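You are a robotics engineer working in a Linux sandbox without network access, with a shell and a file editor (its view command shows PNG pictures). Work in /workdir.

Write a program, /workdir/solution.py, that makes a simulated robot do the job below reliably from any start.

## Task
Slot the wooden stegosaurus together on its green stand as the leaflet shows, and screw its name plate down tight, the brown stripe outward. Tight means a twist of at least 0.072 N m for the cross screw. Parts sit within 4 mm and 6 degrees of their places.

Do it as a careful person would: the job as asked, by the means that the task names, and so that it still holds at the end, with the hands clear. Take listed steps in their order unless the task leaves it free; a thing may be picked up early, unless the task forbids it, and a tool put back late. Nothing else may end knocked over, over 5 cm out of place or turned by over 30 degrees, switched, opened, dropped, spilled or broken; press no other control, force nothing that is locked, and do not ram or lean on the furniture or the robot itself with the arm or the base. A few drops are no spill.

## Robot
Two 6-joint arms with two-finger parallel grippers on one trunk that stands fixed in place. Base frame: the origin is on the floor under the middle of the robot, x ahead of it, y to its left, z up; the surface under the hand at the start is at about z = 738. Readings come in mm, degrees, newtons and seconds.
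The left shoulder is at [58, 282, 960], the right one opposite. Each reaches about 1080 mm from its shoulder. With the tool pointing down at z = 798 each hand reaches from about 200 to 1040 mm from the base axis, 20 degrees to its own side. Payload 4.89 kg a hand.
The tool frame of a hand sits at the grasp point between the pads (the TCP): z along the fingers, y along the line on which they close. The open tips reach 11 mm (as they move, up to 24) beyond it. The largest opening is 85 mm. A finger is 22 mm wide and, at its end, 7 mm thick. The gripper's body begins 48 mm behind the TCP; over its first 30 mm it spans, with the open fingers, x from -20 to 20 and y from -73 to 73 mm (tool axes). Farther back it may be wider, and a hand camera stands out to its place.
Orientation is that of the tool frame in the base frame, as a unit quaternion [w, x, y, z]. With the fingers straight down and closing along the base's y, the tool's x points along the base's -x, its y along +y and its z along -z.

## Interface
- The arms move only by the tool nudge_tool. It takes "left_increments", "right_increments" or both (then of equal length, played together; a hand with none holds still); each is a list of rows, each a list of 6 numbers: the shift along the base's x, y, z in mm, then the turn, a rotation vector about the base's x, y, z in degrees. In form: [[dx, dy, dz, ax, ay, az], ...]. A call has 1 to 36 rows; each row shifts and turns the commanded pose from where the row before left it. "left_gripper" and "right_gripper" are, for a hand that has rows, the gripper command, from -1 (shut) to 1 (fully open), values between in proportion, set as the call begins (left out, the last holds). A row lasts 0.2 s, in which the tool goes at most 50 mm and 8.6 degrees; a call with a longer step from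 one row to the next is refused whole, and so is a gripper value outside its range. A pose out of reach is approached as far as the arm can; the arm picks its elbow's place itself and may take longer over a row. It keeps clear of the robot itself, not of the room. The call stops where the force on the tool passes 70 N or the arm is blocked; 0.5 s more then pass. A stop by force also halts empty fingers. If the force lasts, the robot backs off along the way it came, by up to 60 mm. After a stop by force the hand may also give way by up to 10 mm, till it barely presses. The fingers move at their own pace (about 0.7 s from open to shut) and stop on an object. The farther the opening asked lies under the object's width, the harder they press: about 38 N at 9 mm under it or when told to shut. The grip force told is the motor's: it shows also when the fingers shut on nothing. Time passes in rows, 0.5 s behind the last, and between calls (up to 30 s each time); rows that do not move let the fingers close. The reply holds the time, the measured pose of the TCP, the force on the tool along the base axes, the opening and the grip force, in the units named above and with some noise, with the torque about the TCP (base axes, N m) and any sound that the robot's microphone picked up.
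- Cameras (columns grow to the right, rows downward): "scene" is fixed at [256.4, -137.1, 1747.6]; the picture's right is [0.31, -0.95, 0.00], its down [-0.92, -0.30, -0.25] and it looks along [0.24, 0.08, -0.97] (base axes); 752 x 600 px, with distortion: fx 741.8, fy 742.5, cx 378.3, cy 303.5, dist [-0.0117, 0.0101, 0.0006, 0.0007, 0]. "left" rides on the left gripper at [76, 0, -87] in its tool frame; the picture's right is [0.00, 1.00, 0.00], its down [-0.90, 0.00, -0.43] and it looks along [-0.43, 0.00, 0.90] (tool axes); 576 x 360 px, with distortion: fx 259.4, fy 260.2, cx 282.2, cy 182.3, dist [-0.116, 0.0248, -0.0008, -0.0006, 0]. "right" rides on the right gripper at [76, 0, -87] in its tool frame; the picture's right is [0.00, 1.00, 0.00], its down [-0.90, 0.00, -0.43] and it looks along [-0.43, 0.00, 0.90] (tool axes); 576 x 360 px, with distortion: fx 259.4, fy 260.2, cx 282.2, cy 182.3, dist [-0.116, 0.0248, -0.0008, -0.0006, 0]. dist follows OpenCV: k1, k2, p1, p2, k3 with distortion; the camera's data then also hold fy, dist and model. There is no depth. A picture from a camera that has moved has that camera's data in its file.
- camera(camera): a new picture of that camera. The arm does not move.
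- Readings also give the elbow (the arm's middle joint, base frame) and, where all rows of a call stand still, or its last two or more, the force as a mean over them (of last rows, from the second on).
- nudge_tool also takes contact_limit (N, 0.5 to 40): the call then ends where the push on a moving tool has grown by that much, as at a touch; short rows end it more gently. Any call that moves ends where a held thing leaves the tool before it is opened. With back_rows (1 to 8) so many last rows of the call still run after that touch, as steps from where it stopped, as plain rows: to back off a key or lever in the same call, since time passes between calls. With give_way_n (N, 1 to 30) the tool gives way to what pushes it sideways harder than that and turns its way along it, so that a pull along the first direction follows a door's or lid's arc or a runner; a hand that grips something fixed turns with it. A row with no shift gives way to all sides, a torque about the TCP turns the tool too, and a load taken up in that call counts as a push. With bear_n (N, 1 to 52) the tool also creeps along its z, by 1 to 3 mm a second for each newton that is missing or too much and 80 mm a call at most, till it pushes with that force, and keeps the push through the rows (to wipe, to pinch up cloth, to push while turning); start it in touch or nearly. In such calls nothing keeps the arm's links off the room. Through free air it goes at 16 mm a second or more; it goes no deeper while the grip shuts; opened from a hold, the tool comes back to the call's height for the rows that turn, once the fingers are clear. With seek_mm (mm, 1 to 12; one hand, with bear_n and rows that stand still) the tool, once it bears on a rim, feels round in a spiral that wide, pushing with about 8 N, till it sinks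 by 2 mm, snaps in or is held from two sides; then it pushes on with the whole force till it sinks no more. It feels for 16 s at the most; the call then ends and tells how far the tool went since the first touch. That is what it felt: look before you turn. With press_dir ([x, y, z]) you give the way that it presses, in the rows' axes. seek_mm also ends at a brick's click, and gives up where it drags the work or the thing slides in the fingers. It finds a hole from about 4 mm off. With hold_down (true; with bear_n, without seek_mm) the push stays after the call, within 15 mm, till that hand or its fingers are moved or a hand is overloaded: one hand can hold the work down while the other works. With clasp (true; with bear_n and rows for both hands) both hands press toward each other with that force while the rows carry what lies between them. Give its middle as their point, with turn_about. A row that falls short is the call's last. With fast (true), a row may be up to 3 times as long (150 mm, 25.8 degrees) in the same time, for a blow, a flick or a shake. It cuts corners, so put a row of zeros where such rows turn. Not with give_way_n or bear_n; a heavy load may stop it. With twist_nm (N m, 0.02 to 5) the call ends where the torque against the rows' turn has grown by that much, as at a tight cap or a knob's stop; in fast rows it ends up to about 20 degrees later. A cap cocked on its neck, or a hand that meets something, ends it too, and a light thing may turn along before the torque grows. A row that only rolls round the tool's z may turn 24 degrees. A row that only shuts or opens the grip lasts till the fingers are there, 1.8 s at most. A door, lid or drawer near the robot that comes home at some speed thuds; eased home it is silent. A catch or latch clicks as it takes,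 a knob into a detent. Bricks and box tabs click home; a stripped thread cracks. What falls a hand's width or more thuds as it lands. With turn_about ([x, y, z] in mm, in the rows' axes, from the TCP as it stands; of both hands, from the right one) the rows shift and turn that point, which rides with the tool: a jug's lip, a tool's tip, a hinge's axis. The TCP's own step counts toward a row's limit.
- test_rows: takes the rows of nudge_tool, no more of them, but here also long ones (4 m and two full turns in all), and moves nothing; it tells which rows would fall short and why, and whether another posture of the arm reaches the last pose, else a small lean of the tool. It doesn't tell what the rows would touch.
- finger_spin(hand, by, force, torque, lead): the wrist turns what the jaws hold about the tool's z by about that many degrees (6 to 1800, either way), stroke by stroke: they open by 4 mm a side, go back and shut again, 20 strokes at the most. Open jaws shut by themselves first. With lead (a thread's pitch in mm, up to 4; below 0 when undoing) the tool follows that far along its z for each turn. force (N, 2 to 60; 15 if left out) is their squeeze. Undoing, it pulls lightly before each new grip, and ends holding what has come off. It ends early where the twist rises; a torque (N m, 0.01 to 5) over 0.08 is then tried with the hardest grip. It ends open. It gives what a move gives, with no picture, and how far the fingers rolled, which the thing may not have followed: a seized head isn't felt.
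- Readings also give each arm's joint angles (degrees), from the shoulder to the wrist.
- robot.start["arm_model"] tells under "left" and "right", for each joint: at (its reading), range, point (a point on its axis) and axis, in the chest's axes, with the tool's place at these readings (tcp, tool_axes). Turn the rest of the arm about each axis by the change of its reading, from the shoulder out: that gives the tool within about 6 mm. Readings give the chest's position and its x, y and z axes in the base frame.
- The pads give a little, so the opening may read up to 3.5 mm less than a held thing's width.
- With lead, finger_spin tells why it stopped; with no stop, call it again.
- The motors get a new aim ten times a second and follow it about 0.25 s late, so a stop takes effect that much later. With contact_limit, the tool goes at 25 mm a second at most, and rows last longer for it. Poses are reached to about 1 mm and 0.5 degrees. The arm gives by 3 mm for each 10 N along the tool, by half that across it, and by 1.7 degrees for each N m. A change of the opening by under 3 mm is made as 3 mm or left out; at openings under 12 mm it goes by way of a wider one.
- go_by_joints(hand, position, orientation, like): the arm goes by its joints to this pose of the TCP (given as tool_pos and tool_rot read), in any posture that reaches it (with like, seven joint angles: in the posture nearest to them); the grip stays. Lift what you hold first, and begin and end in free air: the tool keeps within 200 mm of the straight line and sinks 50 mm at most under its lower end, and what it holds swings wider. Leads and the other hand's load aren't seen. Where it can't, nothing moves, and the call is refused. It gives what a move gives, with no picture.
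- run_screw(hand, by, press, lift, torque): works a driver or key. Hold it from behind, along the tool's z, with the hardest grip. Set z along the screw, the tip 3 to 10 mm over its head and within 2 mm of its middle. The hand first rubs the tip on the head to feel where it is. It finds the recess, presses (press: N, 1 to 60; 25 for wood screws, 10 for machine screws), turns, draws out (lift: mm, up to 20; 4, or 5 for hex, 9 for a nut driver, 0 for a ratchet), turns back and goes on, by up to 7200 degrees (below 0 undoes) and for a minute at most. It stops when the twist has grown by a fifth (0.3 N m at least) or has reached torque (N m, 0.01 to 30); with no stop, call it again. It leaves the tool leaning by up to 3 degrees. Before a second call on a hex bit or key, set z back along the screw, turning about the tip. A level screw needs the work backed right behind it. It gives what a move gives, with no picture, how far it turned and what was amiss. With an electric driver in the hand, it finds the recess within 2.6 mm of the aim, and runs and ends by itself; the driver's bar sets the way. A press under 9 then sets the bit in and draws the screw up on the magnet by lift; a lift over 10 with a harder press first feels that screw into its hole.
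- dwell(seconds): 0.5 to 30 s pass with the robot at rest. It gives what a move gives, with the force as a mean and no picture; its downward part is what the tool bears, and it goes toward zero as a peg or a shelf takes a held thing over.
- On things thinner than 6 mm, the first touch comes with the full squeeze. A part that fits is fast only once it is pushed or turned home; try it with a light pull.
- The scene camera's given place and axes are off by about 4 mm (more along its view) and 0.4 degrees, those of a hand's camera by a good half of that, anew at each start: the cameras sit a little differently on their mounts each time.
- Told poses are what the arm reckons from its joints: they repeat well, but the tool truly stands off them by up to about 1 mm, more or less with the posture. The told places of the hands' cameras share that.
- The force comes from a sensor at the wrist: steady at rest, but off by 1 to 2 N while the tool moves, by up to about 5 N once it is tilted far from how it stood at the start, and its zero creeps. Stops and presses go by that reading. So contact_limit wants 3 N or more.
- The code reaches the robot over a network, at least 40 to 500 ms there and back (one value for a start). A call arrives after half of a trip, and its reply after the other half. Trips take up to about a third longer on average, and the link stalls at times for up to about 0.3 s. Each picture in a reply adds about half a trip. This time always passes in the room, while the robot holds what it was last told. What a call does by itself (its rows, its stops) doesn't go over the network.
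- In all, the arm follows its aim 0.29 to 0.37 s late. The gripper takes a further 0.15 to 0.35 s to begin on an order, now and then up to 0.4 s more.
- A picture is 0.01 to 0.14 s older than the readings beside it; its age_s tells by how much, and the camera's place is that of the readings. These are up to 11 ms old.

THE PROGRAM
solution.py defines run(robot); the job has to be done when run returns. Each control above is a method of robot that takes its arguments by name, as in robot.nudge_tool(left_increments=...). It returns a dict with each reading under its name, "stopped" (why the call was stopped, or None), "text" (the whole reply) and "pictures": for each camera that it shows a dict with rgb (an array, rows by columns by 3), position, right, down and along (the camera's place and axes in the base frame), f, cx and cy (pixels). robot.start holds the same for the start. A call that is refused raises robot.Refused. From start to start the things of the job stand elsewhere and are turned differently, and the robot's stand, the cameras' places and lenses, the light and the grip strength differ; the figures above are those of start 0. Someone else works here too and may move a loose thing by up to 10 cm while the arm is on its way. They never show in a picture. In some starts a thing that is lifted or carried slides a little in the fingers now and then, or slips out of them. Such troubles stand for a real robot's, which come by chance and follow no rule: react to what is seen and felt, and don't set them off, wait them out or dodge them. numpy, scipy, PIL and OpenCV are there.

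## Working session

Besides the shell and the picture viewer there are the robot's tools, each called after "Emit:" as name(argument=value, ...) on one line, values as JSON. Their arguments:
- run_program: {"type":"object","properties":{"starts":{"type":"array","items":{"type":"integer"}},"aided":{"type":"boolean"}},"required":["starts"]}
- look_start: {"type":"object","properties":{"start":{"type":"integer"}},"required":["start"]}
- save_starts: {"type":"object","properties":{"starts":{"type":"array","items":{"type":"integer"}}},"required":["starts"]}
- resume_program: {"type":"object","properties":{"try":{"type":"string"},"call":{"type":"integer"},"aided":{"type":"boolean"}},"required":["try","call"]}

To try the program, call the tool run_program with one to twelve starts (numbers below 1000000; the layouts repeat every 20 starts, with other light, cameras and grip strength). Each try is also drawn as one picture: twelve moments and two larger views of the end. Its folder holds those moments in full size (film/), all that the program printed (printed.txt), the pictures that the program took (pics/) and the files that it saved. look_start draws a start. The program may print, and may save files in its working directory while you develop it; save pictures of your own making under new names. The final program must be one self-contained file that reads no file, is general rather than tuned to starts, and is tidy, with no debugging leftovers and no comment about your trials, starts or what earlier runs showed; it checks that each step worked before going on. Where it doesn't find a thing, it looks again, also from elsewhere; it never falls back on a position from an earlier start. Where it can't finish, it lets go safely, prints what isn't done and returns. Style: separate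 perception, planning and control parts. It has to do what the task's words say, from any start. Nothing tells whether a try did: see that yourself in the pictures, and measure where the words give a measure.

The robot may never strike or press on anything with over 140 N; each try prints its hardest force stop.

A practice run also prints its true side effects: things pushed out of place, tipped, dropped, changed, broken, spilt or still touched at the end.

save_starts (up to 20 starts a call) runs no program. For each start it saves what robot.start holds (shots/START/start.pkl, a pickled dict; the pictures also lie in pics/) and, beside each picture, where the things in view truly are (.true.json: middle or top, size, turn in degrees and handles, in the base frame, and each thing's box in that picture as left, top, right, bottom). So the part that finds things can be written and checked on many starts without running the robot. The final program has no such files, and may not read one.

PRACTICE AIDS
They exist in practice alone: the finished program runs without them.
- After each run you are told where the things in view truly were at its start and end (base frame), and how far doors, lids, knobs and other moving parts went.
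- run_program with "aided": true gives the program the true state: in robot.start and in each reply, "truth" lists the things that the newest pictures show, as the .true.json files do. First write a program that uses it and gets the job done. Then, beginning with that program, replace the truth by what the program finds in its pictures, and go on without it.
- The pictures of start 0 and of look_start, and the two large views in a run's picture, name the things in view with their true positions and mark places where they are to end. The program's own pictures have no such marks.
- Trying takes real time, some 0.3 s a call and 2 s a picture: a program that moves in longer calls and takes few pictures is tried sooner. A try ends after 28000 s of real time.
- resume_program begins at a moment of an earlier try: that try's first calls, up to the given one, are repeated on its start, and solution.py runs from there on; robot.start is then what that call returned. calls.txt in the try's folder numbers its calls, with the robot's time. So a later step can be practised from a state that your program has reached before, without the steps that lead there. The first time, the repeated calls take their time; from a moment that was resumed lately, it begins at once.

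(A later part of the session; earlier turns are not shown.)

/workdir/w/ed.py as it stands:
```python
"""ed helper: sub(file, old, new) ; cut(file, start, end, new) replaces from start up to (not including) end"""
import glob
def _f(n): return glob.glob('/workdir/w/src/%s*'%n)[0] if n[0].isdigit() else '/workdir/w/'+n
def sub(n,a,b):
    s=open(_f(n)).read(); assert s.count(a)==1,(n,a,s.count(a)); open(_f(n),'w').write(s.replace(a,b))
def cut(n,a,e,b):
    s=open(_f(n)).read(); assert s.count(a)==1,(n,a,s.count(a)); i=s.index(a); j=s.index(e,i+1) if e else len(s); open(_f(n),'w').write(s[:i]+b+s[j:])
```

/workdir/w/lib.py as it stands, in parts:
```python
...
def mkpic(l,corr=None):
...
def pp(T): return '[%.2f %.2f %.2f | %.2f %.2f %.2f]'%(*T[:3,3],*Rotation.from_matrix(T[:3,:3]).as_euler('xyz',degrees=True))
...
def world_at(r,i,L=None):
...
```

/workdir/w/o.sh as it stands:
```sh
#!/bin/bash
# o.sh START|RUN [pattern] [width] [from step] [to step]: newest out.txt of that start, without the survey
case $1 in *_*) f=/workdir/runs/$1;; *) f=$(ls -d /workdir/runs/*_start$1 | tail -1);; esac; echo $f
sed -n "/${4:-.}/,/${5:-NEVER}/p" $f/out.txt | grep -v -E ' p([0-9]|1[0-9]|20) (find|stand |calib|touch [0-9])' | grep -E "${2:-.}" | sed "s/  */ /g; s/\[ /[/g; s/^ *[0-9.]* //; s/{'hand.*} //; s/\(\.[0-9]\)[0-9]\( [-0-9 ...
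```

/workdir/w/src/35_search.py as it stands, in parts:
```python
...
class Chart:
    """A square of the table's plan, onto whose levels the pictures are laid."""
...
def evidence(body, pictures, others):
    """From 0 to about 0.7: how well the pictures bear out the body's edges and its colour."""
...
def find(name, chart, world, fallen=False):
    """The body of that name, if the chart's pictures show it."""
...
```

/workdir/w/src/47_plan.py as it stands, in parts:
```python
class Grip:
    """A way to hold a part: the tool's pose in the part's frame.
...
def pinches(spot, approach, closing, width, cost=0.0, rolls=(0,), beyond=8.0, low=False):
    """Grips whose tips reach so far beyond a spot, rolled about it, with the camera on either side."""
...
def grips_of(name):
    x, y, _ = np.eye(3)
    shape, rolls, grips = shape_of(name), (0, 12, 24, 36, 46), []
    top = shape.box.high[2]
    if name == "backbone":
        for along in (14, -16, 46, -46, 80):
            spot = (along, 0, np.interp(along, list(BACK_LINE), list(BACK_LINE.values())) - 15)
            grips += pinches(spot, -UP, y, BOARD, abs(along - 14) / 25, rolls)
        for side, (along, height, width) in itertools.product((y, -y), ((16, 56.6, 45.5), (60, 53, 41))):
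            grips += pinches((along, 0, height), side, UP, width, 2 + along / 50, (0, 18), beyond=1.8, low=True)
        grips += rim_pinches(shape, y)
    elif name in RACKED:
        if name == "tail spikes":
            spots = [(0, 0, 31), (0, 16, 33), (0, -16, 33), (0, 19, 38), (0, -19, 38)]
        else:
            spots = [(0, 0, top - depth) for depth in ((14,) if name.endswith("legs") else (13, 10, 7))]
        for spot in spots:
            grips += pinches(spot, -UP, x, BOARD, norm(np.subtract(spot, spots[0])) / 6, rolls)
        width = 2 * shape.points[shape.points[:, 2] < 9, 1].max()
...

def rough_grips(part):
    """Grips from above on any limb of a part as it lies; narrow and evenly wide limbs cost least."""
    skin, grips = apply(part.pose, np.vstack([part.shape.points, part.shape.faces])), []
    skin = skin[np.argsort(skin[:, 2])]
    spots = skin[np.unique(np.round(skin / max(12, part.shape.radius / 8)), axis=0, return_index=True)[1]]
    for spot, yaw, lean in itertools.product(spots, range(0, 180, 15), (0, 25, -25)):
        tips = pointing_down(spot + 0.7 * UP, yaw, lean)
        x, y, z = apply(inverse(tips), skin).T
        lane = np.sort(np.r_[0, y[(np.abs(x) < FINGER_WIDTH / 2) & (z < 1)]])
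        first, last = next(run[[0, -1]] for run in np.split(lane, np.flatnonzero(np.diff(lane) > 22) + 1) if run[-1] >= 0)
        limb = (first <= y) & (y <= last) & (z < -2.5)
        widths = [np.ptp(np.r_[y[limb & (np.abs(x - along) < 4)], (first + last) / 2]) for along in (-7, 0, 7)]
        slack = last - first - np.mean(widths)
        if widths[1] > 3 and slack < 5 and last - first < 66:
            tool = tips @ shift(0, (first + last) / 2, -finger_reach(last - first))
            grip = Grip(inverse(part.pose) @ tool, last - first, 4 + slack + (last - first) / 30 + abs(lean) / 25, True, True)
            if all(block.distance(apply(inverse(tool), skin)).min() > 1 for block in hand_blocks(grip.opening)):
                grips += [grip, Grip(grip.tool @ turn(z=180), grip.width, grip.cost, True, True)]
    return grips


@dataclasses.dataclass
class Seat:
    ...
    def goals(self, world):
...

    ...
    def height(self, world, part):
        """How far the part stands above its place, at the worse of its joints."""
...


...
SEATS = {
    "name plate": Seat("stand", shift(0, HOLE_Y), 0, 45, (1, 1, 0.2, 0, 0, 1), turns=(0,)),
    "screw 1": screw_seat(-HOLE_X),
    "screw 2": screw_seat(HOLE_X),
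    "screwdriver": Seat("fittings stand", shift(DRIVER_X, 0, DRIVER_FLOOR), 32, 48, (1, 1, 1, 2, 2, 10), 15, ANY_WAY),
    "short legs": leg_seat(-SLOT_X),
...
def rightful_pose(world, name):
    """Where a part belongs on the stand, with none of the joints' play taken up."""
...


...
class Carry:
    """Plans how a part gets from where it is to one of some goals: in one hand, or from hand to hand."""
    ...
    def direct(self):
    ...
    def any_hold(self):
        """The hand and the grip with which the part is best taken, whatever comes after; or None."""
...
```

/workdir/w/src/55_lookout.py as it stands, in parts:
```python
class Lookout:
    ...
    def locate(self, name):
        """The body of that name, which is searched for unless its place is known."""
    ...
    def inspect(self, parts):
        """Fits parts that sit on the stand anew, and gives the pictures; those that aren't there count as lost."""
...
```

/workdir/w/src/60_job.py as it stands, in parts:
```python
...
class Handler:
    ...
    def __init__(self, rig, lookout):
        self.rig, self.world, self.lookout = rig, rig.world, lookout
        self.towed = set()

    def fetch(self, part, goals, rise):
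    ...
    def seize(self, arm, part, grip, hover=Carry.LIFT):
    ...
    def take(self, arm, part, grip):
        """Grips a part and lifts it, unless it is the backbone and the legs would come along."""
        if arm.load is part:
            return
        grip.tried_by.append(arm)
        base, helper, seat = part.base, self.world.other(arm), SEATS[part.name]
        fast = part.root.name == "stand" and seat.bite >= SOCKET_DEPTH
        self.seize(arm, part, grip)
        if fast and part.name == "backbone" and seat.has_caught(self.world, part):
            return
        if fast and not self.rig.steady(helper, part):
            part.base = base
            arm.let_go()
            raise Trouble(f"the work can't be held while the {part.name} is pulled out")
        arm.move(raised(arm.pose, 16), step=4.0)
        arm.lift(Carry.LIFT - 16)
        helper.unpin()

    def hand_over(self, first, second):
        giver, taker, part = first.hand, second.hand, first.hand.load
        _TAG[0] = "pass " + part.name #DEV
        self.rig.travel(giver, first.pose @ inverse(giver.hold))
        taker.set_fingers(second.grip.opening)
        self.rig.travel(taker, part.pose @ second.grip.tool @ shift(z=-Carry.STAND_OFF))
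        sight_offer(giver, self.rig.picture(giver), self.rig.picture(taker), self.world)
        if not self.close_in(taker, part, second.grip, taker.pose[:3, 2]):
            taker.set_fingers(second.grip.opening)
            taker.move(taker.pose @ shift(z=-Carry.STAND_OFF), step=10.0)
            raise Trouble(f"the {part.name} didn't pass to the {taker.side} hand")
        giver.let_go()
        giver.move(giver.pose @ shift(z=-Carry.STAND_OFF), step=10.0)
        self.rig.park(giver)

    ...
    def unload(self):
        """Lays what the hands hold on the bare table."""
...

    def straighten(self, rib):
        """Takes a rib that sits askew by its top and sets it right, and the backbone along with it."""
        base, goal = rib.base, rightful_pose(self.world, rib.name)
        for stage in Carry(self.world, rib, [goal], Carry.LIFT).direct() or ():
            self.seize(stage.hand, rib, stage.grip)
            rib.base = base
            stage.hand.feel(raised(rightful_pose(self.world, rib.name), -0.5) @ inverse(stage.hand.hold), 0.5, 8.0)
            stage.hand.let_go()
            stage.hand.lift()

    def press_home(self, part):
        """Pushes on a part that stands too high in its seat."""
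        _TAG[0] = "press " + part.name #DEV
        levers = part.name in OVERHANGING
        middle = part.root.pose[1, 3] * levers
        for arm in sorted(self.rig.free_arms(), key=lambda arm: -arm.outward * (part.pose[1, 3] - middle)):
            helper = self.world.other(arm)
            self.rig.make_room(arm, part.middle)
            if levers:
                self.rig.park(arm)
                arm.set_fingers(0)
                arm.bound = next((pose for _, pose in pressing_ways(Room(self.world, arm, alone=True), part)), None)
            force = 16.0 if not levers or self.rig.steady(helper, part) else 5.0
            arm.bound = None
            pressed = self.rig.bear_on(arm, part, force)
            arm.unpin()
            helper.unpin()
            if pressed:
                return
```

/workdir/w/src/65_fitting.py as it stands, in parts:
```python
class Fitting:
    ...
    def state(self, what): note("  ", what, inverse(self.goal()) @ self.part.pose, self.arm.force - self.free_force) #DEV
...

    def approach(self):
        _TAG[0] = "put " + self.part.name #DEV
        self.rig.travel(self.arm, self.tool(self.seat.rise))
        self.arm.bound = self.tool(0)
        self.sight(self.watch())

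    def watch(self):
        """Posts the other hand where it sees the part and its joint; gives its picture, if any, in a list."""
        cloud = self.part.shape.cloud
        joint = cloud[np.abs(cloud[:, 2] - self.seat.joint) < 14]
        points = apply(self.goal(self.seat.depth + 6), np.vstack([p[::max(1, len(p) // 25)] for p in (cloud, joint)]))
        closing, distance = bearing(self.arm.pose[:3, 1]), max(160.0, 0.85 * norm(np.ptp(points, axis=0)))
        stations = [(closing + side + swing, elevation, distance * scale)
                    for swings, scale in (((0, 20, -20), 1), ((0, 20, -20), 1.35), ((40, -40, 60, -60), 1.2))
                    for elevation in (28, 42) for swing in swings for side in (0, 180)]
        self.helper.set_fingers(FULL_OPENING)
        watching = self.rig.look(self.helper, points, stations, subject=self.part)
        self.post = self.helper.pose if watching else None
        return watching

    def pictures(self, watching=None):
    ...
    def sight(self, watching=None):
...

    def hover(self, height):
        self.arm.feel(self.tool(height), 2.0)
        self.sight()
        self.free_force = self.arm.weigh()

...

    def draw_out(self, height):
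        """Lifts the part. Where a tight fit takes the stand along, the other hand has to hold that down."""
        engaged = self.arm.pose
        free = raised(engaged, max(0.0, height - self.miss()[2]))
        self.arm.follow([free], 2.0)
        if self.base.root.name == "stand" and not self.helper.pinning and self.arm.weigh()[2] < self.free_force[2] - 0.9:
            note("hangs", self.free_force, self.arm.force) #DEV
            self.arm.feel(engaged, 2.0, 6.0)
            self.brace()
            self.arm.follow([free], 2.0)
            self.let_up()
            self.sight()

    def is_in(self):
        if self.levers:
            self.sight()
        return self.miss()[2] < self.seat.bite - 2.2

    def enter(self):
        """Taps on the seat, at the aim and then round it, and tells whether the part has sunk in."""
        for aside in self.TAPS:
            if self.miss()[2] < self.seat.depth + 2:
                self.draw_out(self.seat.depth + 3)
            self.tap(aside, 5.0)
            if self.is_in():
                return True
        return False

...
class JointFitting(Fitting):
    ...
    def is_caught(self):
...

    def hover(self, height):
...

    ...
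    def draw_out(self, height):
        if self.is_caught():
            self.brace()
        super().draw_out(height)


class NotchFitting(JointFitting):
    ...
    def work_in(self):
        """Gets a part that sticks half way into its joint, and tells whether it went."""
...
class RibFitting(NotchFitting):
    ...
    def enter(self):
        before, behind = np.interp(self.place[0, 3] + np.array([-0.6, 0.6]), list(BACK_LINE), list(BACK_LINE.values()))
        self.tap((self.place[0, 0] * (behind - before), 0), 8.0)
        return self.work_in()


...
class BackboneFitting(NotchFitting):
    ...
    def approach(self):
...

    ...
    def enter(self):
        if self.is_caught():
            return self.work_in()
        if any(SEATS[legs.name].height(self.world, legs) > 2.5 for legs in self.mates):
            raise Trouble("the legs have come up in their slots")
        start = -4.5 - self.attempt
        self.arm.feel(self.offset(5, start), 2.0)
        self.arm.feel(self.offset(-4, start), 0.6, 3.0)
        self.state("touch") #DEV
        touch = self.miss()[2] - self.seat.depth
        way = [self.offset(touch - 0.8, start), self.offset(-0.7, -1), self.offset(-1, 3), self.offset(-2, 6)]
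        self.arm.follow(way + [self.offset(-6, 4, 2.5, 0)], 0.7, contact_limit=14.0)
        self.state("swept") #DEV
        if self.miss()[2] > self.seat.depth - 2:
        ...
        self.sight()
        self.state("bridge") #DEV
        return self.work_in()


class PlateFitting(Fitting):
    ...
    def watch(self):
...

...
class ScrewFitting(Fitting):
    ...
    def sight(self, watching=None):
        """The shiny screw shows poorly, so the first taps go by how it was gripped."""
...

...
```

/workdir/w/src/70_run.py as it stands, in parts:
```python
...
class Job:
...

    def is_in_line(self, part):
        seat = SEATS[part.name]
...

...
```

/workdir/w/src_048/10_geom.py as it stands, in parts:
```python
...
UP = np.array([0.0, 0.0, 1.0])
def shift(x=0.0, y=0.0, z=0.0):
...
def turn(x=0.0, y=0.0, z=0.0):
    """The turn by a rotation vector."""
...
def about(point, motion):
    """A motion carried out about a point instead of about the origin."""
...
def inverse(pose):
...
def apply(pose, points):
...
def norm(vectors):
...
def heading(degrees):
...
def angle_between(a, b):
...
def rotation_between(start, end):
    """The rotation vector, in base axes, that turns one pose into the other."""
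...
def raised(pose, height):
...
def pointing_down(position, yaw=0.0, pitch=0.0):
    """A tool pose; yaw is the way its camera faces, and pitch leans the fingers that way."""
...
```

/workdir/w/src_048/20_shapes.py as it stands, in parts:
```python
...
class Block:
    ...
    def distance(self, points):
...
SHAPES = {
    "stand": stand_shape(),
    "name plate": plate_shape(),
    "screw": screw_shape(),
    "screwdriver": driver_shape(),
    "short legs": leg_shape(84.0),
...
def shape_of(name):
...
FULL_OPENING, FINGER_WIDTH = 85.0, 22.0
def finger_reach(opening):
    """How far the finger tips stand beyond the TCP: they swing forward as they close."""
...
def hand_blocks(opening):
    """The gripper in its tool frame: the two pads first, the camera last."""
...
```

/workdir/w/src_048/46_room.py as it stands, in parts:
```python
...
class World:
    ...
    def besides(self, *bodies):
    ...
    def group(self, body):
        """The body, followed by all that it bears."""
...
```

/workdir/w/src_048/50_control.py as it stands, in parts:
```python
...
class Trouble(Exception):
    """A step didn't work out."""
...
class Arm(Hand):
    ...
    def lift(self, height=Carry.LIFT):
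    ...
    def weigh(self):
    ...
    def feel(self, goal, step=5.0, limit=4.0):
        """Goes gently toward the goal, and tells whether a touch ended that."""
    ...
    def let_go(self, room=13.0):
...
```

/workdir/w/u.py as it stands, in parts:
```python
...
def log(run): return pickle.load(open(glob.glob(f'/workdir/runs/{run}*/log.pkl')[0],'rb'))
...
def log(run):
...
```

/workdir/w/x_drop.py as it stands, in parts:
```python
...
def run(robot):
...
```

Emit:
run_program(starts=[61,62,66,68,72,73], aided=true)

```text
start 61: the program ran to its end; ended at 1683 s after 649 calls; force stops 0; side effects: none; picture: runs/050_start61/film.png
truly, at the start (base frame, mm): dinosaur stand middle [545.0, 64.0, 751.0], turned -83.0 degrees; short leg frame middle [631.0, -146.0, 789.0], turned 14.0 degrees; tall leg frame middle [599.0, 320.0, 797.0], turned 4.0 degrees; red rib middle [507.0, 313.0, 786.0], turned 4.0 degrees; orange rib middle [586.0, -157.0, 796.0], turned 14.0 degrees; yellow rib middle [553.0, 316.0, 791.0], turned 4.0 degrees; blue rib middle [461.0, 309.0, 779.0], turned 4.0 degrees; tail spike piece middle [541.0, -168.0, 771.0], turned 14.0 degrees; dinosaur backbone middle [680.0, 134.0, 795.0], turned -84.0 degrees; dinosaur head middle [489.0, 221.0, 754.0], turned -4.0 degrees; name plate middle [406.0, 87.0, 765.0], turned -75.0 degrees; cross screw middle [631.0, 89.0, 746.0], turned 32.0 degrees; cross screw middle [750.0, 36.0, 746.0], turned 136.0 degrees; stubby screwdriver middle [459.0, -110.0, 795.0], turned 101.0 degrees; white two-by-three brick middle [453.0, 551.0, 755.0], turned -82.0 degrees; red round brick middle [540.0, 527.0, 755.0], turned 98.0 degrees
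truly, at the end (base frame, mm): dinosaur stand middle [546.0, 61.0, 751.0], turned -83.0 degrees; short leg frame middle [561.0, 126.0, 792.0], turned 97.0 degrees; tall leg frame middle [578.0, -1.0, 804.0], turned 97.0 degrees; red rib middle [576.0, 94.0, 860.0], turned 97.0 degrees; orange rib middle [586.0, -157.0, 796.0], turned 14.0 degrees; yellow rib middle [553.0, 316.0, 791.0], turned 5.0 degrees; blue rib middle [461.0, 309.0, 779.0], turned 5.0 degrees; tail spike piece middle [541.0, -168.0, 771.0], turned 14.0 degrees; dinosaur backbone middle [579.0, 49.0, 839.0], turned -82.0 degrees; dinosaur head middle [489.0, 221.0, 754.0], turned -4.0 degrees; name plate middle [407.0, 88.0, 765.0], turned -78.0 degrees; cross screw middle [631.0, 89.0, 746.0], turned 32.0 degrees; cross screw middle [750.0, 36.0, 746.0], turned 136.0 degrees; stubby screwdriver middle [459.0, -110.0, 795.0], turned 101.0 degrees; fittings stand middle [432.0, -6.0, 761.0], turned -75.0 degrees; slotted stand middle [586.0, -157.0, 750.0], turned -76.0 degrees
Couldn't fit the orange rib: the tall legs isn't home.
Couldn't fit the yellow rib: the tall legs isn't home.
Couldn't fit the blue rib: the tall legs isn't home.
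Couldn't fit the tail spikes: no hand can take the tall legs there.
Couldn't fit the head: no hand can take the tall legs there.

start 62: the program ran to its end; ended at 1729 s after 805 calls; force stops 0; side effects: dino rib on the floor; picture: runs/050_start62/film.png
truly, at the start (base frame, mm): dinosaur stand middle [470.0, -174.0, 742.0], turned -86.0 degrees; short leg frame middle [497.0, -341.0, 780.0], turned -4.0 degrees; tall leg frame middle [509.0, 91.0, 789.0], turned -33.0 degrees; red rib middle [432.0, 141.0, 777.0], turned -33.0 degrees; orange rib middle [451.0, -338.0, 787.0], turned -4.0 degrees; yellow rib middle [470.0, 116.0, 783.0], turned -33.0 degrees; blue rib middle [393.0, 166.0, 770.0], turned -33.0 degrees; tail spike piece middle [405.0, -335.0, 762.0], turned -4.0 degrees; dinosaur backbone middle [634.0, -197.0, 786.0], turned -98.0 degrees; dinosaur head middle [579.0, -79.0, 746.0], turned -101.0 degrees; name plate middle [356.0, -174.0, 756.0], turned -94.0 degrees; cross screw middle [593.0, -36.0, 738.0], turned -62.0 degrees; cross screw middle [439.0, -41.0, 738.0], turned -60.0 degrees; red round brick middle [557.0, 313.0, 746.0], turned 85.0 degrees; purple two-by-two brick middle [559.0, 375.0, 746.0], turned -91.0 degrees; stegosaurus leaflet middle [804.0, -148.0, 867.0], turned -88.0 degrees
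truly, at the end (base frame, mm): dinosaur stand middle [471.0, -172.0, 742.0], turned -86.0 degrees; short leg frame middle [485.0, -107.0, 780.0], turned 94.0 degrees; tall leg frame middle [494.0, -235.0, 789.0], turned -86.0 degrees; red rib middle [488.0, -139.0, 840.0], turned -86.0 degrees; orange rib middle [490.0, -171.0, 848.0], turned 94.0 degrees; yellow rib middle [492.0, -204.0, 848.0], turned -86.0 degrees; tail spike piece middle [498.0, -301.0, 830.0], turned 93.0 degrees; dinosaur backbone middle [491.0, -185.0, 822.0], turned -86.0 degrees; dinosaur head middle [480.0, -32.0, 824.0], turned -86.0 degrees; name plate middle [356.0, -174.0, 757.0], turned -94.0 degrees; cross screw middle [593.0, -36.0, 738.0], turned -62.0 degrees; cross screw middle [439.0, -41.0, 738.0], turned -60.0 degrees; backbone rest middle [636.0, -184.0, 765.0], turned -98.0 degrees; stegosaurus leaflet middle [804.0, -148.0, 867.0], turned -88.0 degrees; slotted stand middle [449.0, 129.0, 741.0], turned -123.0 degrees; slotted stand middle [451.0, -338.0, 741.0], turned -94.0 degrees
Couldn't fit the blue rib: the blue rib wasn't found.

start 66: the program ran to its end; ended at 1602 s after 693 calls; force stops 0; side effects: none; picture: runs/050_start66/film.png
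truly, at the start (base frame, mm): dinosaur stand middle [439.0, -73.0, 738.0], turned -86.0 degrees; short leg frame middle [509.0, -323.0, 776.0], turned 6.0 degrees; tall leg frame middle [550.0, 232.0, 785.0], turned 12.0 degrees; red rib middle [461.0, 212.0, 773.0], turned 12.0 degrees; orange rib middle [463.0, -327.0, 783.0], turned 6.0 degrees; yellow rib middle [506.0, 222.0, 779.0], turned 12.0 degrees; blue rib middle [416.0, 202.0, 766.0], turned 12.0 degrees; tail spike piece middle [417.0, -332.0, 758.0], turned 6.0 degrees; dinosaur backbone middle [560.0, -40.0, 782.0], turned -90.0 degrees; dinosaur head middle [408.0, 76.0, 742.0], turned -47.0 degrees; name plate middle [308.0, -11.0, 752.0], turned -92.0 degrees; cross screw middle [467.0, -234.0, 734.0], turned 23.0 degrees; cross screw middle [536.0, -257.0, 734.0], turned 137.0 degrees; stegosaurus leaflet middle [737.0, -47.0, 863.0], turned -90.0 degrees; slotted stand middle [463.0, -327.0, 737.0], turned -84.0 degrees; red round brick middle [510.0, 402.0, 742.0], turned 90.0 degrees
truly, at the end (base frame, mm): dinosaur stand middle [441.0, -46.0, 738.0], turned -85.0 degrees; short leg frame middle [455.0, 18.0, 776.0], turned 95.0 degrees; tall leg frame middle [466.0, -109.0, 785.0], turned 95.0 degrees; red rib middle [458.0, -14.0, 836.0], turned -85.0 degrees; orange rib middle [460.0, -46.0, 843.0], turned 95.0 degrees; yellow rib middle [463.0, -78.0, 844.0], turned -85.0 degrees; blue rib middle [416.0, 64.0, 744.0], turned 94.0 degrees; tail spike piece middle [471.0, -176.0, 825.0], turned 95.0 degrees; dinosaur backbone middle [461.0, -60.0, 818.0], turned -85.0 degrees; dinosaur head middle [448.0, 93.0, 819.0], turned -85.0 degrees; name plate middle [308.0, -11.0, 752.0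], turned -92.0 degrees; cross screw middle [467.0, -234.0, 734.0], turned 23.0 degrees; cross screw middle [536.0, -257.0, 734.0], turned 137.0 degrees; backbone rest middle [560.0, -25.0, 761.0], turned -90.0 degrees; stegosaurus leaflet middle [737.0, -47.0, 863.0], turned -90.0 degrees; slotted stand middle [482.0, 216.0, 737.0], turned -79.0 degrees
Couldn't fit the blue rib: no hand can take the blue rib there.

start 68: the program ran to its end; ended at 634 s after 291 calls; force stops 0; side effects: none; picture: runs/050_start68/film.png
truly, at the start (base frame, mm): dinosaur stand middle [693.0, -99.0, 748.0], turned 59.0 degrees; short leg frame middle [611.0, -370.0, 786.0], turned -48.0 degrees; tall leg frame middle [799.0, 31.0, 794.0], turned -56.0 degrees; red rib middle [748.0, 107.0, 783.0], turned -56.0 degrees; orange rib middle [580.0, -335.0, 793.0], turned -48.0 degrees; yellow rib middle [774.0, 69.0, 788.0], turned -56.0 degrees; blue rib middle [723.0, 146.0, 776.0], turned -56.0 degrees; tail spike piece middle [550.0, -301.0, 768.0], turned -48.0 degrees; dinosaur backbone middle [766.0, -251.0, 792.0], turned -130.0 degrees; dinosaur head middle [926.0, -43.0, 751.0], turned 67.0 degrees; name plate middle [579.0, -26.0, 762.0], turned -122.0 degrees; cross screw middle [639.0, -233.0, 743.0], turned -167.0 degrees; cross screw middle [637.0, 115.0, 743.0], turned -98.0 degrees; stubby screwdriver middle [471.0, -198.0, 792.0], turned 54.0 degrees; fittings stand middle [528.0, -107.0, 758.0], turned -122.0 degrees; slotted stand middle [580.0, -335.0, 747.0], turned -138.0 degrees
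truly, at the end (base frame, mm): dinosaur stand middle [693.0, -98.0, 748.0], turned 59.0 degrees; short leg frame middle [643.0, -144.0, 786.0], turned -121.0 degrees; tall leg frame middle [711.0, -33.0, 794.0], turned -121.0 degrees; red rib middle [748.0, 107.0, 783.0], turned -56.0 degrees; orange rib middle [580.0, -335.0, 793.0], turned -48.0 degrees; yellow rib middle [774.0, 69.0, 788.0], turned -56.0 degrees; blue rib middle [723.0, 146.0, 776.0], turned -56.0 degrees; tail spike piece middle [550.0, -301.0, 768.0], turned -48.0 degrees; dinosaur backbone middle [605.0, 103.0, 742.0], turned -37.0 degrees; dinosaur head middle [926.0, -43.0, 751.0], turned 67.0 degrees; name plate middle [595.0, 6.0, 762.0], turned -120.0 degrees; cross screw middle [639.0, -233.0, 743.0], turned -167.0 degrees; cross screw middle [637.0, 115.0, 743.0], turned -98.0 degrees; slotted stand middle [761.0, 88.0, 747.0], turned -146.0 degrees; fittings stand middle [540.0, -88.0, 758.0], turned -120.0 degrees; stubby screwdriver middle [486.0, -180.0, 792.0], turned 64.0 degrees
Couldn't fit the backbone: the backbone didn't pass to the right hand.

start 72: the program ran to its end; ended at 1747 s after 780 calls; force stops 0; side effects: none; picture: runs/050_start72/film.png
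truly, at the start (base frame, mm): dinosaur stand middle [720.0, 34.0, 749.0], turned -88.0 degrees; short leg frame middle [805.0, -225.0, 787.0], turned 1.0 degrees; tall leg frame middle [860.0, 289.0, 795.0], turned -5.0 degrees; red rib middle [768.0, 297.0, 784.0], turned -5.0 degrees; orange rib middle [759.0, -226.0, 794.0], turned 1.0 degrees; yellow rib middle [814.0, 293.0, 789.0], turned -5.0 degrees; blue rib middle [722.0, 301.0, 777.0], turned -5.0 degrees; tail spike piece middle [713.0, -227.0, 769.0], turned 1.0 degrees; dinosaur backbone middle [873.0, 8.0, 793.0], turned -97.0 degrees; dinosaur head middle [724.0, 183.0, 752.0], turned 105.0 degrees; name plate middle [585.0, 41.0, 763.0], turned -101.0 degrees; cross screw middle [700.0, -110.0, 745.0], turned 58.0 degrees; cross screw middle [602.0, -278.0, 744.0], turned -165.0 degrees; stubby screwdriver middle [545.0, -159.0, 793.0], turned 75.0 degrees; fittings stand middle [566.0, -53.0, 759.0], turned -101.0 degrees; slotted stand middle [791.0, 295.0, 748.0], turned -95.0 degrees
truly, at the end (base frame, mm): dinosaur stand middle [721.0, 35.0, 749.0], turned -89.0 degrees; short leg frame middle [739.0, 100.0, 787.0], turned -89.0 degrees; tall leg frame middle [742.0, -28.0, 795.0], turned 91.0 degrees; red rib middle [740.0, 68.0, 847.0], turned -87.0 degrees; orange rib middle [741.0, 36.0, 854.0], turned -89.0 degrees; yellow rib middle [741.0, 4.0, 855.0], turned -89.0 degrees; blue rib middle [742.0, -60.0, 839.0], turned -90.0 degrees; tail spike piece middle [742.0, -94.0, 836.0], turned 91.0 degrees; dinosaur backbone middle [741.0, 22.0, 829.0], turned -89.0 degrees; dinosaur head middle [738.0, 175.0, 830.0], turned -89.0 degrees; name plate middle [585.0, 41.0, 763.0],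 turned -101.0 degrees; cross screw middle [700.0, -137.0, 744.0], turned 4.0 degrees; cross screw middle [602.0, -278.0, 744.0], turned -165.0 degrees; slotted stand middle [791.0, 292.0, 748.0], turned -98.0 degrees; backbone rest middle [874.0, 21.0, 771.0], turned -97.0 degrees; fittings stand middle [566.0, -53.0, 759.0], turned -101.0 degrees

start 73: the program ran to its end; ended at 1597 s after 625 calls; force stops 0; side effects: none; picture: runs/050_start73/film.png
truly, at the start (base frame, mm): dinosaur stand middle [490.0, -222.0, 739.0], turned -109.0 degrees; short leg frame middle [505.0, -477.0, 777.0], turned -45.0 degrees; tall leg frame middle [576.0, -30.0, 786.0], turned -22.0 degrees; red rib middle [490.0, 4.0, 774.0], turned -22.0 degrees; orange rib middle [472.0, -445.0, 784.0], turned -45.0 degrees; yellow rib middle [533.0, -13.0, 780.0], turned -22.0 degrees; blue rib middle [447.0, 21.0, 767.0], turned -22.0 degrees; tail spike piece middle [440.0, -413.0, 759.0], turned -45.0 degrees; dinosaur backbone middle [612.0, -256.0, 783.0], turned -101.0 degrees; dinosaur head middle [575.0, 129.0, 743.0], turned 24.0 degrees; name plate middle [362.0, -40.0, 753.0], turned -104.0 degrees; cross screw middle [499.0, 81.0, 735.0], turned -1.0 degrees; cross screw middle [698.0, -269.0, 735.0], turned -118.0 degrees; red round brick middle [619.0, 210.0, 743.0], turned 79.0 degrees; backbone rest middle [615.0, -243.0, 762.0], turned -101.0 degrees; white two-by-three brick middle [545.0, 263.0, 743.0], turned -101.0 degrees
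truly, at the end (base frame, mm): dinosaur stand middle [493.0, -225.0, 739.0], turned -109.0 degrees; short leg frame middle [532.0, -171.0, 777.0], turned -110.0 degrees; tall leg frame middle [490.0, -291.0, 786.0], turned -109.0 degrees; red rib middle [522.0, -201.0, 837.0], turned -110.0 degrees; orange rib middle [512.0, -231.0, 844.0], turned 71.0 degrees; yellow rib middle [501.0, -261.0, 845.0], turned -110.0 degrees; blue rib middle [479.0, -322.0, 830.0], turned -109.0 degrees; tail spike piece middle [467.0, -353.0, 826.0], turned -110.0 degrees; dinosaur backbone middle [506.0, -244.0, 819.0], turned -110.0 degrees; dinosaur head middle [558.0, -100.0, 820.0], turned -110.0 degrees; name plate middle [362.0, -40.0, 753.0], turned -104.0 degrees; cross screw middle [499.0, 81.0, 735.0], turned -1.0 degrees; cross screw middle [698.0, -269.0, 735.0], turned -118.0 degrees; backbone rest middle [615.0, -243.0, 762.0], turned -101.0 degrees; slotted stand middle [472.0, -445.0, 738.0], turned -135.0 degrees; stegosaurus leaflet middle [843.0, -221.0, 864.0], turned -96.0 degrees
```

```bash
cd /workdir/w; cp -r src src_050; ./o.sh 61 . 150 "DROP red" | grep -v -E "rub |tumbled" | head -52 | cut -c1-135
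```

```text
/workdir/runs/050_start61
c177 p49 DROP red rib [560.3 99.2 878.4 | 0.7 0.0 97.2] [-32.1 20.1 119.6 | 0.7 0.0 179.8]
c179 p49 TROUBLE the red rib isn't where it was
c180 p49 STEP fit red rib
c187 p52 TRUTH red rib [558 98 861] y103 t4 rel[-31. 17. 102.]
c187 p52 find red rib 0.55 [555.0 97.8 822.5 | -3.3 0.7 -76.9]
c193 p55 TRUTH red rib [558 98 861] y103 t4 rel[-31. 17. 102.]
c193 p55 find red rib 0.58 [554.5 98.2 822.6 | -4.0 1.2 -76.9]
c197 p55 bear red rib left [-0.2 -0.7 88.2 | -176.7 2.6 -55.7] [0.7 0.6 -10.7] [-1.1 2.2 15.4]
c204 p58 inspected backbone 0.61 [0.9 -0.2 0.3 | -0.5 -0.2 -0.1]
c204 p58 inspected red rib 0.61 [-0.2 -4.0 13.1 | -3.0 1.0 6.4]
c204 p58 TROUBLE the red rib isn't home
c204 p58 STEP fit red rib
c204 p58 plan red rib right [0.0 0.0 84.4 | 180.0 0.0 -90.0] 0.50
c208 p59 hover red rib 0.83 [555.3 98.9 822.8 | -3.6 1.3 -76.6] [-0.5 0.1 0.0 | 0.0 0.4 -0.3]
c208 p59 TRUTH red rib [558 98 861] y103 t3 rel[-31. 17. 102.]
c211 p59 grasp red rib 4.8 5.00 [-0.3 -0.3 1. ]
c215 p59 bear stand left [0.0 -7.4 16.6 | 180.0 40.0 -90.3] [0.2 0.7 -9.4] [-3.8 2.2 17. ]
c222 p60 sighted [-0.4 -0.9 -0.0 | -0.6 0.1 -0.0] [0.8 0.6 0.0] [2.4 0.8 5.5 | 1.5 -5.0 -0.0]
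c224 p61 sighted [0.0 0.5 -0.4 | 0.7 0.0 -0.0] [0.7 0.7 0.2] [1.9 -0.9 13.3 | -2.2 -0.6 0.5]
c230 p61 lined 4 [0.3 -0.6 26.4 | 0.2 0.0 0.2] [-0.1 -0.7 -0.7]
c231 p61 tap [-0.0 0.6 11.6 | 0.3 0.0 0.2] [0.1 -0.4 1. ]
c232 p62 sighted [0.2 0.0 0.1 | -0.0 -0.0 0.0] [0.8 0.6 0.2] [1.4 -1.0 12.3 | -1.6 0.4 -0.2]
c237 p62 bear backbone left [49.5 1.7 92.2 | -112.4 -0.7 8.0] [0.1 -0.0 -10.0] [1.7 0.9 17.5]
c258 p62 eased [-1.7 0.5 10.9 | -0.3 -0.9 0.8] [-2.4 1. 6.7]
c261 p63 sighted [0.9 1.7 0.3 | 0.8 -0.0 0.0] [0.8 0.7 0.2] [-0.6 -1.8 11.9 | -2.7 0.9 -0.4]
c263 p63 sidled -1.5 [6, -6] [0.2 -0.7 12.0 | 1.7 -1.3 1.4] [-0.3 -0.3 -0.4]
c265 p64 sighted [-0.6 -1.5 -0.0 | -0.9 0.0 -0.0] [0.8 0.7 0.2] [-4.3 0.6 5.4 | 1.1 5.8 -0.6]
c265 p64 pushed [-0.2 -2.2 15.9 | -3.0 -6.0 1.7] [0.3 -0.2 1. ]
c267 p64 sidled 1.5 [6, -6] [0.0 -0.8 16.6 | -2.9 -6.1 1.9] [0.3 -0.2 -0.2]
c269 p65 sighted [-0.2 0.3 -0.4 | 0.6 -0.0 -0.0] [0.8 0.7 0.2] [-3.7 -0.8 6.5 | -1.8 4.7 -0.0]
c269 p65 pushed [-0.0 0.7 15.1 | 0.8 -5.1 0.8] [0.3 -0.2 0.9]
c271 p65 sidled -3.0 [6, -6] [-0.0 -2.3 15.7 | 0.9 -5.3 1.0] [0. -0.6 -0.7]
c273 p66 sighted [-0.0 0.2 0.1 | 0.0 0.0 -0.0] [0.8 0.7 0.2] [-4.5 1.0 5.9 | 1.8 5.4 -0.2]
c273 p66 pushed [0.1 -1.5 15.2 | -2.8 -5.9 1.5] [0.6 -0.7 1. ]
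c275 p66 sidled 3.0 [6, -6] [-0.3 0.5 16.1 | -2.9 -5.8 1.4] [0.3 -0.7 -0.6]
c277 p67 sighted [0.1 -0.4 -0.1 | -0.2 -0.0 0.0] [0.8 0.7 0.1] [1.2 -0.0 0.3 | -0.2 0.0 -0.0]
c277 p67 pushed [-2.7 1.4 23.5 | -0.5 -0.4 1.1] [0.4 -0.9 1. ]
c279 p67 hangs [-0.3 0.4 0.6] [0. -0.4 -0.4]
c286 p67 bear backbone left [31.6 2.1 95.1 | -113.7 -0.1 7.5] [-114.1 -29.9 62.7] [0.6 0.8 -0.1]
c291 p67 bear stand left [-0.1 -11.6 14.9 | -126.0 -0.0 2.1] [0.4 0.5 -10.1] [0.1 1.9 17.9]
c299 p70 sighted [-0.2 0.3 0.3 | -0.3 0.0 0.0] [0.8 0.4 0.7 0.5 0.1 0.1 ] [-0.0 0.9 0.2 | 1.3 -0.0 0.0]
c302 p72 sighted [-0.0 -0.3 0.0 | -0.1 -0.0 0.0] [0.7 0.5 0.8 0.5 0.1 0.1 ] [-1.4 0.8 0.4 | 1.0 0.2 -0.2]
c308 p72 lined 4 [-0.8 0.4 26.4 | -0.0 0.1 -0.1] [0.3 -0.1 0.2]
c309 p72 tap [-0.9 1.0 21.7 | 0.2 0.0 -0.0] [0. 0.6 0.7]
c311 p74 sighted [0.3 -0.1 0.1 | -0.0 -0.1 0.0] [0.7 0.5 0.8 0.5 0.1 0.1] [-0.7 0.2 0.1 | 0.1 -0.0 0.0]
c318 p74 bear backbone left [31.5 2.2 95.1 | -114.1 -0.0 10.6] [-52.9 -16.0 33.6] [0.6 1. 0.1]
c322 p74 bear stand left [-0.4 -10.5 14.0 | -139.9 -0.1 4.8] [-0.8 0.1 -11.4] [-1.6 3. 18.6]
c349 p74 eased [-1.4 1.4 16.4 | 1.4 -0.1 -0.4] [-0.5 2.3 7.4]
c356 p77 sighted [0.5 -0.1 0.0 | -0.5 -0.2 -0.0] [0.3 0.5 0.6 0.5 0.2 0.2] [4.7 -1.6 6.4 | -2.9 -5.1 0.5]
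c357 p77 sidled -1.5 [6, -6] [-4.3 1.6 13.9 | 4.2 4.9 -0.6] [0. 0. 1.]
c360 p79 sighted [0.2 2.2 0.3 | 2.2 -0.1 0.0] [0.5 0.6 0.6 0.5 0.2 0.2 ] [1.1 -1.1 6.9 | -2.7 -5.4 0.8]
```

```bash
cd /workdir/w; ./o.sh 68 . 150 "DROP backbone" | grep -v -E "rub |tumbled|STEP" | head -30; ./o.sh 66 . 150 "DROP blue" "FAILED" | grep -v -E "rub |tumbled|STEP" | head -9
```

```text
/workdir/runs/050_start68
c222 p58 DROP backbone [687.3 -117.7 857.2 | -0.1 -0.0 19.4] [-19.7 -4.8 102.1 | -0.1 -0.0 -39.0]
c224 p58 TROUBLE the backbone isn't where it was
c232 p61 find stand 0.41 [693.5 -97.1 754.6 | 0.0 0.0 58.5]
c232 p61 TRUTH backbone [691 -112 758] y-8 t90 rel[-13. -5. 2.]
c232 p61 find backbone 0.67 [682.7 -69.5 757.5 | 90.0 0.0 -7.8]
c239 p64 TRUTH backbone [691 -112 758] y-8 t90 rel[-13. -5. 2.]
c239 p64 find backbone 0.71 [682.7 -69.7 757.4 | 90.0 0.0 -7.8]
c239 p64 plan backbone left [60.0 20.7 53.0 | -90.0 0.0 -180.0] 3.20 right [14.0 0.0 80.6 | 180.0 0.0 180.0] 0.00
c243 p65 hover backbone 0.71 [682.7 -71.2 757.5 | 89.8 -0.2 -7.7] [0.1 0.1 1.4 | -0.1 0.1 0.2]
c243 p65 TRUTH backbone [691 -112 758] y-8 t90 rel[-13. -5. 2.]
c246 p65 low -0.20
c249 p65 grasp backbone 41.6 41 [-0.4 0.2 2.1]
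c256 p67 offered [-0.0 0.4 1.7 | 0.0 0.0 0.1] [9.3 -30.7 -0.1 | -0.0 -0.0 22.3] [0.2 0.0 0.4]
c259 p67 grasp backbone 0.0 5.00 [1.4 -0.4 0.5]
c261 p67 TROUBLE the backbone didn't pass to the right hand
c263 p67 plan backbone left [60.2 21.1 53.0 | -90.0 0.0 -179.7] 0.00 right [14.0 0.0 80.6 | 180.0 0.0 180.0] 0.00
c269 p69 offered [0.2 0.0 1.8 | 0.0 0.0 0.1] [8.5 -29.2 0.2 | -0.0 -0.0 21.3] [0.2 0.0 0.4]
c272 p69 grasp backbone 0.0 5.00 [1.2 -0.6 1. ]
c274 p69 TROUBLE the backbone didn't pass to the right hand
c275 p69 plan backbone left [60.2 21.1 53.0 | -90.0 0.0 -179.7] 0.00 right [14.0 0.0 80.6 | 180.0 0.0 180.0] 0.00
c280 p71 offered [0.2 -0.2 1.6 | 0.1 -0.0 0.1] [8.4 -29.3 0.1 | -0.0 -0.0 22.9] [0.2 0.0 0.4]
c283 p71 grasp backbone 0.0 5.00 [0.6 -1.1 0.6]
c285 p71 TROUBLE the backbone didn't pass to the right hand
c286 p71 FAILED backbone
c291 p71 cpu 88.15
/workdir/runs/050_start66
c493 p127 DROP blue rib [434.8 69.6 911.2 | -0.1 0.1 -26.2] [-115.3 3.5 164.9 | -0.0 0.1 59.0]
c495 p127 TROUBLE the blue rib isn't where it was
c503 p130 find stand 0.36 [441.9 -46.7 746.1 | 0.0 0.0 94.9]
c503 p130 TRUTH blue rib [421 52 752] y-30 t96 rel[-99. -11. 6.]
c503 p130 find blue rib 0.44 [415.3 82.3 749.1 | 78.3 90.0 0.0]
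c509 p133 TRUTH blue rib [421 52 752] y-30 t96 rel[-99. -11. 6.]
c509 p133 find blue rib 0.41 [415.4 82.8 749.2 | 78.4 90.0 0.0]
c509 p133 TROUBLE no hand can take the blue rib there
```

```bash
cd /workdir/w; cat > e1.py <<'EOF'
from ed import *
cut('47','def rough_grips(part):','@dataclasses.dataclass','''def limb_pinch(skin, tips):
    """For finger tips at a pose on a part's skin: the pose between the sides of the limb there, its width and its unevenness."""
    x, y, z = apply(inverse(tips), skin).T
    lane = np.sort(np.r_[0, y[(np.abs(x) < FINGER_WIDTH / 2 + 3) & (z < 1.5)]])
    first, last = next(run[[0, -1]] for run in np.split(lane, np.flatnonzero(np.diff(lane) > 22) + 1) if run[-1] >= 0)
    limb = np.c_[x, y, z][(first <= y) & (y <= last) & (np.abs(x) < FINGER_WIDTH / 2 - 1) & (z < -1.5)]
    if len(limb) < 4:
        return tips, 0.0, np.inf
    one, other = (limb[np.abs(limb[:, 1] - side) < 0.8].mean(0) for side in (limb[:, 1].min(), limb[:, 1].max()))
    width = other[1] - one[1]
    return tips @ shift(y=(one[1] + other[1]) / 2), width, last - first - width + 10 * norm((other - one)[::2]) / (width + 10)


def rough_grips(part):
    """Grips from above on any limb of a part as it lies; those on even limbs near its middle cost least."""
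    skin, grips = apply(part.pose, np.vstack([part.shape.points, part.shape.faces])), []
    skin = skin[np.argsort(skin[:, 2])]
    spots = skin[np.unique(np.round(skin / max(12, part.shape.radius / 8)), axis=0, return_index=True)[1]]
    for spot, yaw, lean in itertools.product(spots, range(0, 180, 15), (0, 22, -22, 42, -42)):
        tips = pointing_down(spot + 0.7 * UP, yaw, lean)
        tips, width, unevenness = limb_pinch(skin, tips @ shift(FINGER_WIDTH / 2 * np.sign(round(tips[2, 0], 2))))
        if unevenness < 4 and 3 < width < 66:
            tool, lever = tips @ shift(z=-finger_reach(width)), abs((skin.mean(0) - tips[:3, 3]) @ heading(yaw))
            grip = Grip(inverse(part.pose) @ tool, width, 3 + unevenness + lever / 20 + abs(lean) / 15, True, True)
            if all(block.distance(apply(inverse(tool), skin)).min() > 1 for block in hand_blocks(grip.opening)):
                grips += [grip, Grip(grip.tool @ turn(z=180), width, grip.cost, True, True)]
    return grips


''')
sub('47','''        for side, (along, height, width) in itertools.product((y, -y), ((16, 56.6, 45.5), (60, 53, 41))):
            grips += pinches((along, 0, height), side, UP, width, 2 + along / 50, (0, 18), beyond=1.8, low=True)
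''','''        for side in (y, -y):
            grips += pinches((14, 0, 56.6), side, UP, 45.5, 2, (0, 18), beyond=1.8, low=True)
''')
cut('65','''    def approach(self):
        if self.is_caught():''','''    def draw_out(self, height):
        """A pull would''','')
sub('65','''        if self.is_caught():
            return self.work_in()
        if any(SEATS''','''        if any(SEATS''')
sub('65','''    def is_in(self):
        return super().is_in() and''','''    def approach(self):
        """A part that is caught in its joint already is only turned square there."""
        if not self.is_caught():
            super().approach()
            return
        self.free_force = self.arm.weigh()
        askew = rotation_between(self.goal(), self.part.pose)[2]
        self.arm.feel(about(self.part.pose[:3, 3], turn(z=-askew)) @ self.arm.pose, 1.0, 8.0)
        self.arm.bound = self.tool(0)
        self.sight(self.watch())

    def enter(self):
        return (self.is_caught() or self.start()) and self.work_in()

    def start(self):
        """Sets the part into the mouth of its joint, and tells whether it is there."""
        raise NotImplementedError

    def is_in(self):
        return super().is_in() and''')
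sub('65','''    def hover(self, height):
        super().hover(height)
        if self.levers:''','''    def hover(self, height):
        if not self.is_caught():
            super().hover(height)
        if self.levers:''')
sub('65','''    def enter(self):
        before, behind =''','''    def start(self):
        before, behind =''')
sub('65','''(behind - before), 0), 8.0)
        return self.work_in()''','''(behind - before), 0), 8.0)
        return True''')
sub('65','''    def enter(self):
        if any(SEATS[legs''','''    def start(self):
        if any(SEATS[legs''')
sub('65','''        self.state("bridge") #DEV
        return self.work_in()''','''        self.state("bridge") #DEV
        return True''')
sub('60','''        """Grips a part and lifts it, unless it is the backbone and the legs would come along."""''','''        """Grips a part and lifts it, unless it is caught in crossed notches, where it is better worked in than pulled out."""''')
sub('60','''if fast and part.name == "backbone" and seat.has_caught''','''if fast and seat.depth > seat.bite and seat.has_caught''')
sub('60','''        self.towed = set()
''','''        self.towed, self.fumbled = set(), set()
''')
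sub('60','''            raise Trouble(f"the {part.name} didn't pass''','''            self.fumbled ^= {part}
            if part not in self.fumbled:
                self.unload()
            raise Trouble(f"the {part.name} didn't pass''')
sub('60','''    def hand_over(self, first, second):
''','''    def hand_over(self, first, second):
        """Passes a part on. After every second miss, it is laid down to be taken anew."""
''')
cut('60','    def straighten(self, rib):','    def press_home(','''    def straighten(self, part):
        """Takes a part that sits askew by its top and sets it right, and what bears it too; tells whether a hand got at it."""
        base, goal = part.base, rightful_pose(self.world, part.name)
        plan = Carry(self.world, part, [goal], Carry.LIFT).direct()
        for stage in plan or ():
            self.seize(stage.hand, part, stage.grip)
            part.base = base
            tool = raised(rightful_pose(self.world, part.name), -0.5) @ inverse(stage.hand.hold)
            for corner in (raised(tool, max(0.0, (stage.hand.pose - tool)[2, 3] - 2)), tool):
                stage.hand.feel(corner, 0.5, 8.0)
            stage.hand.let_go()
            stage.hand.lift()
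        return bool(plan)

''')
cut('70','    def press_home(self, part):','    def is_in_line(','''    def press_home(self, part):
        """A part that doesn't yield to a push is jammed. It is fitted anew or, if others rest on it, set right by way of them."""
        seat = SEATS[part.name]
        self.inspected = False
        self.handler.press_home(part)
        riders = [other for other in self.world.group(part.root)[1:] if part.name in SEATS[other.name].mates]
        self.lookout.inspect([*map(self.world.bodies.get, seat.mates), part, *riders])
        if part.lost or seat.height(self.world, part) > 3:
            self.jammed = None if part.lost or riders else part
            for rider in [body for first in riders for body in self.world.group(first)]:
                if self.lookout.locate(rider.name).base and self.handler.straighten(rider):
                    break
            raise Trouble(f"the {part.name} isn't home")

''')
EOF
python e1.py; cat > t53.py <<'EOF'
from lib import *
import time
for r,i,n in (('050_start66',132,'blue rib'),('050_start68',63,'backbone'),('049_start63',49,'backbone'),('049_start64',104,'tail spikes')):
    L=log(r);w=world_at(r,i,L);P=[mkpic(L[k]) for k in (i-2,i-1,i)];sh=shape_of(n)
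    b=find(n,Chart(P,w.bodies[n].middle,220),w,True);print(b.middle,angle_between(b.pose[:3,2],UP),evidence(b,P,w.besides(w.bodies[n])))
    part=w.enter(b);seat=SEATS[n];t=time.time()
    c=Carry(w,part,seat.goals(w),seat.rise);p=c.plan();print(p and len(p),time.time()-t)
    h=c.any_hold();print(h and (pp(h[1].tool),h[1].width,h[1].cost,pp(part.pose@h[1].tool)),len(rough_grips(part)),time.time()-t)
print(SHAPES['backbone'].faces.mean(0))
EOF
python t53.py
```

```text
[422.31  50.56 749.29] 90.0 0.38364405599861146
None 0.11769437789916992
('[-16.68 -3.61 23.64 | -90.00 27.38 -90.00]', np.float64(62.44572579622317), np.float64(6.849900402710286), '[416.99 57.95 765.96 | 180.00 0.00 165.00]') 980 6.85096549987793
[ 690.73 -111.08  757.43] 90.0 0.7204954929854891
2 2.0989885330200195
('[20.21 19.10 56.60 | -90.00 0.00 162.00]', 45.5, np.float64(3.2), '[695.08 -128.67 776.53 | -180.00 -18.00 172.17]') 1102 4.288646459579468
[824.75 -23.93 756.11] 90.0 0.7233180645715246
None 0.0521397590637207
('[26.00 -22.63 56.77 | -88.56 3.56 22.04]', np.float64(45.351862949794175), np.float64(6.1430306207137555), '[806.04 -33.68 778.74 | 180.00 22.00 150.00]') 1194 3.475872755050659
[ 375.95 -225.61  732.7 ] 90.0 0.6287977903518536
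None 0.028207063674926758
('[-19.42 -4.82 33.06 | 90.00 -71.32 90.00]', np.float64(49.50773872026979), np.float64(4.507059567391347), '[367.21 -220.21 752.11 | -180.00 0.00 -165.00]') 830 1.0189614295959473
[ 8.69  0.   41.98]
```

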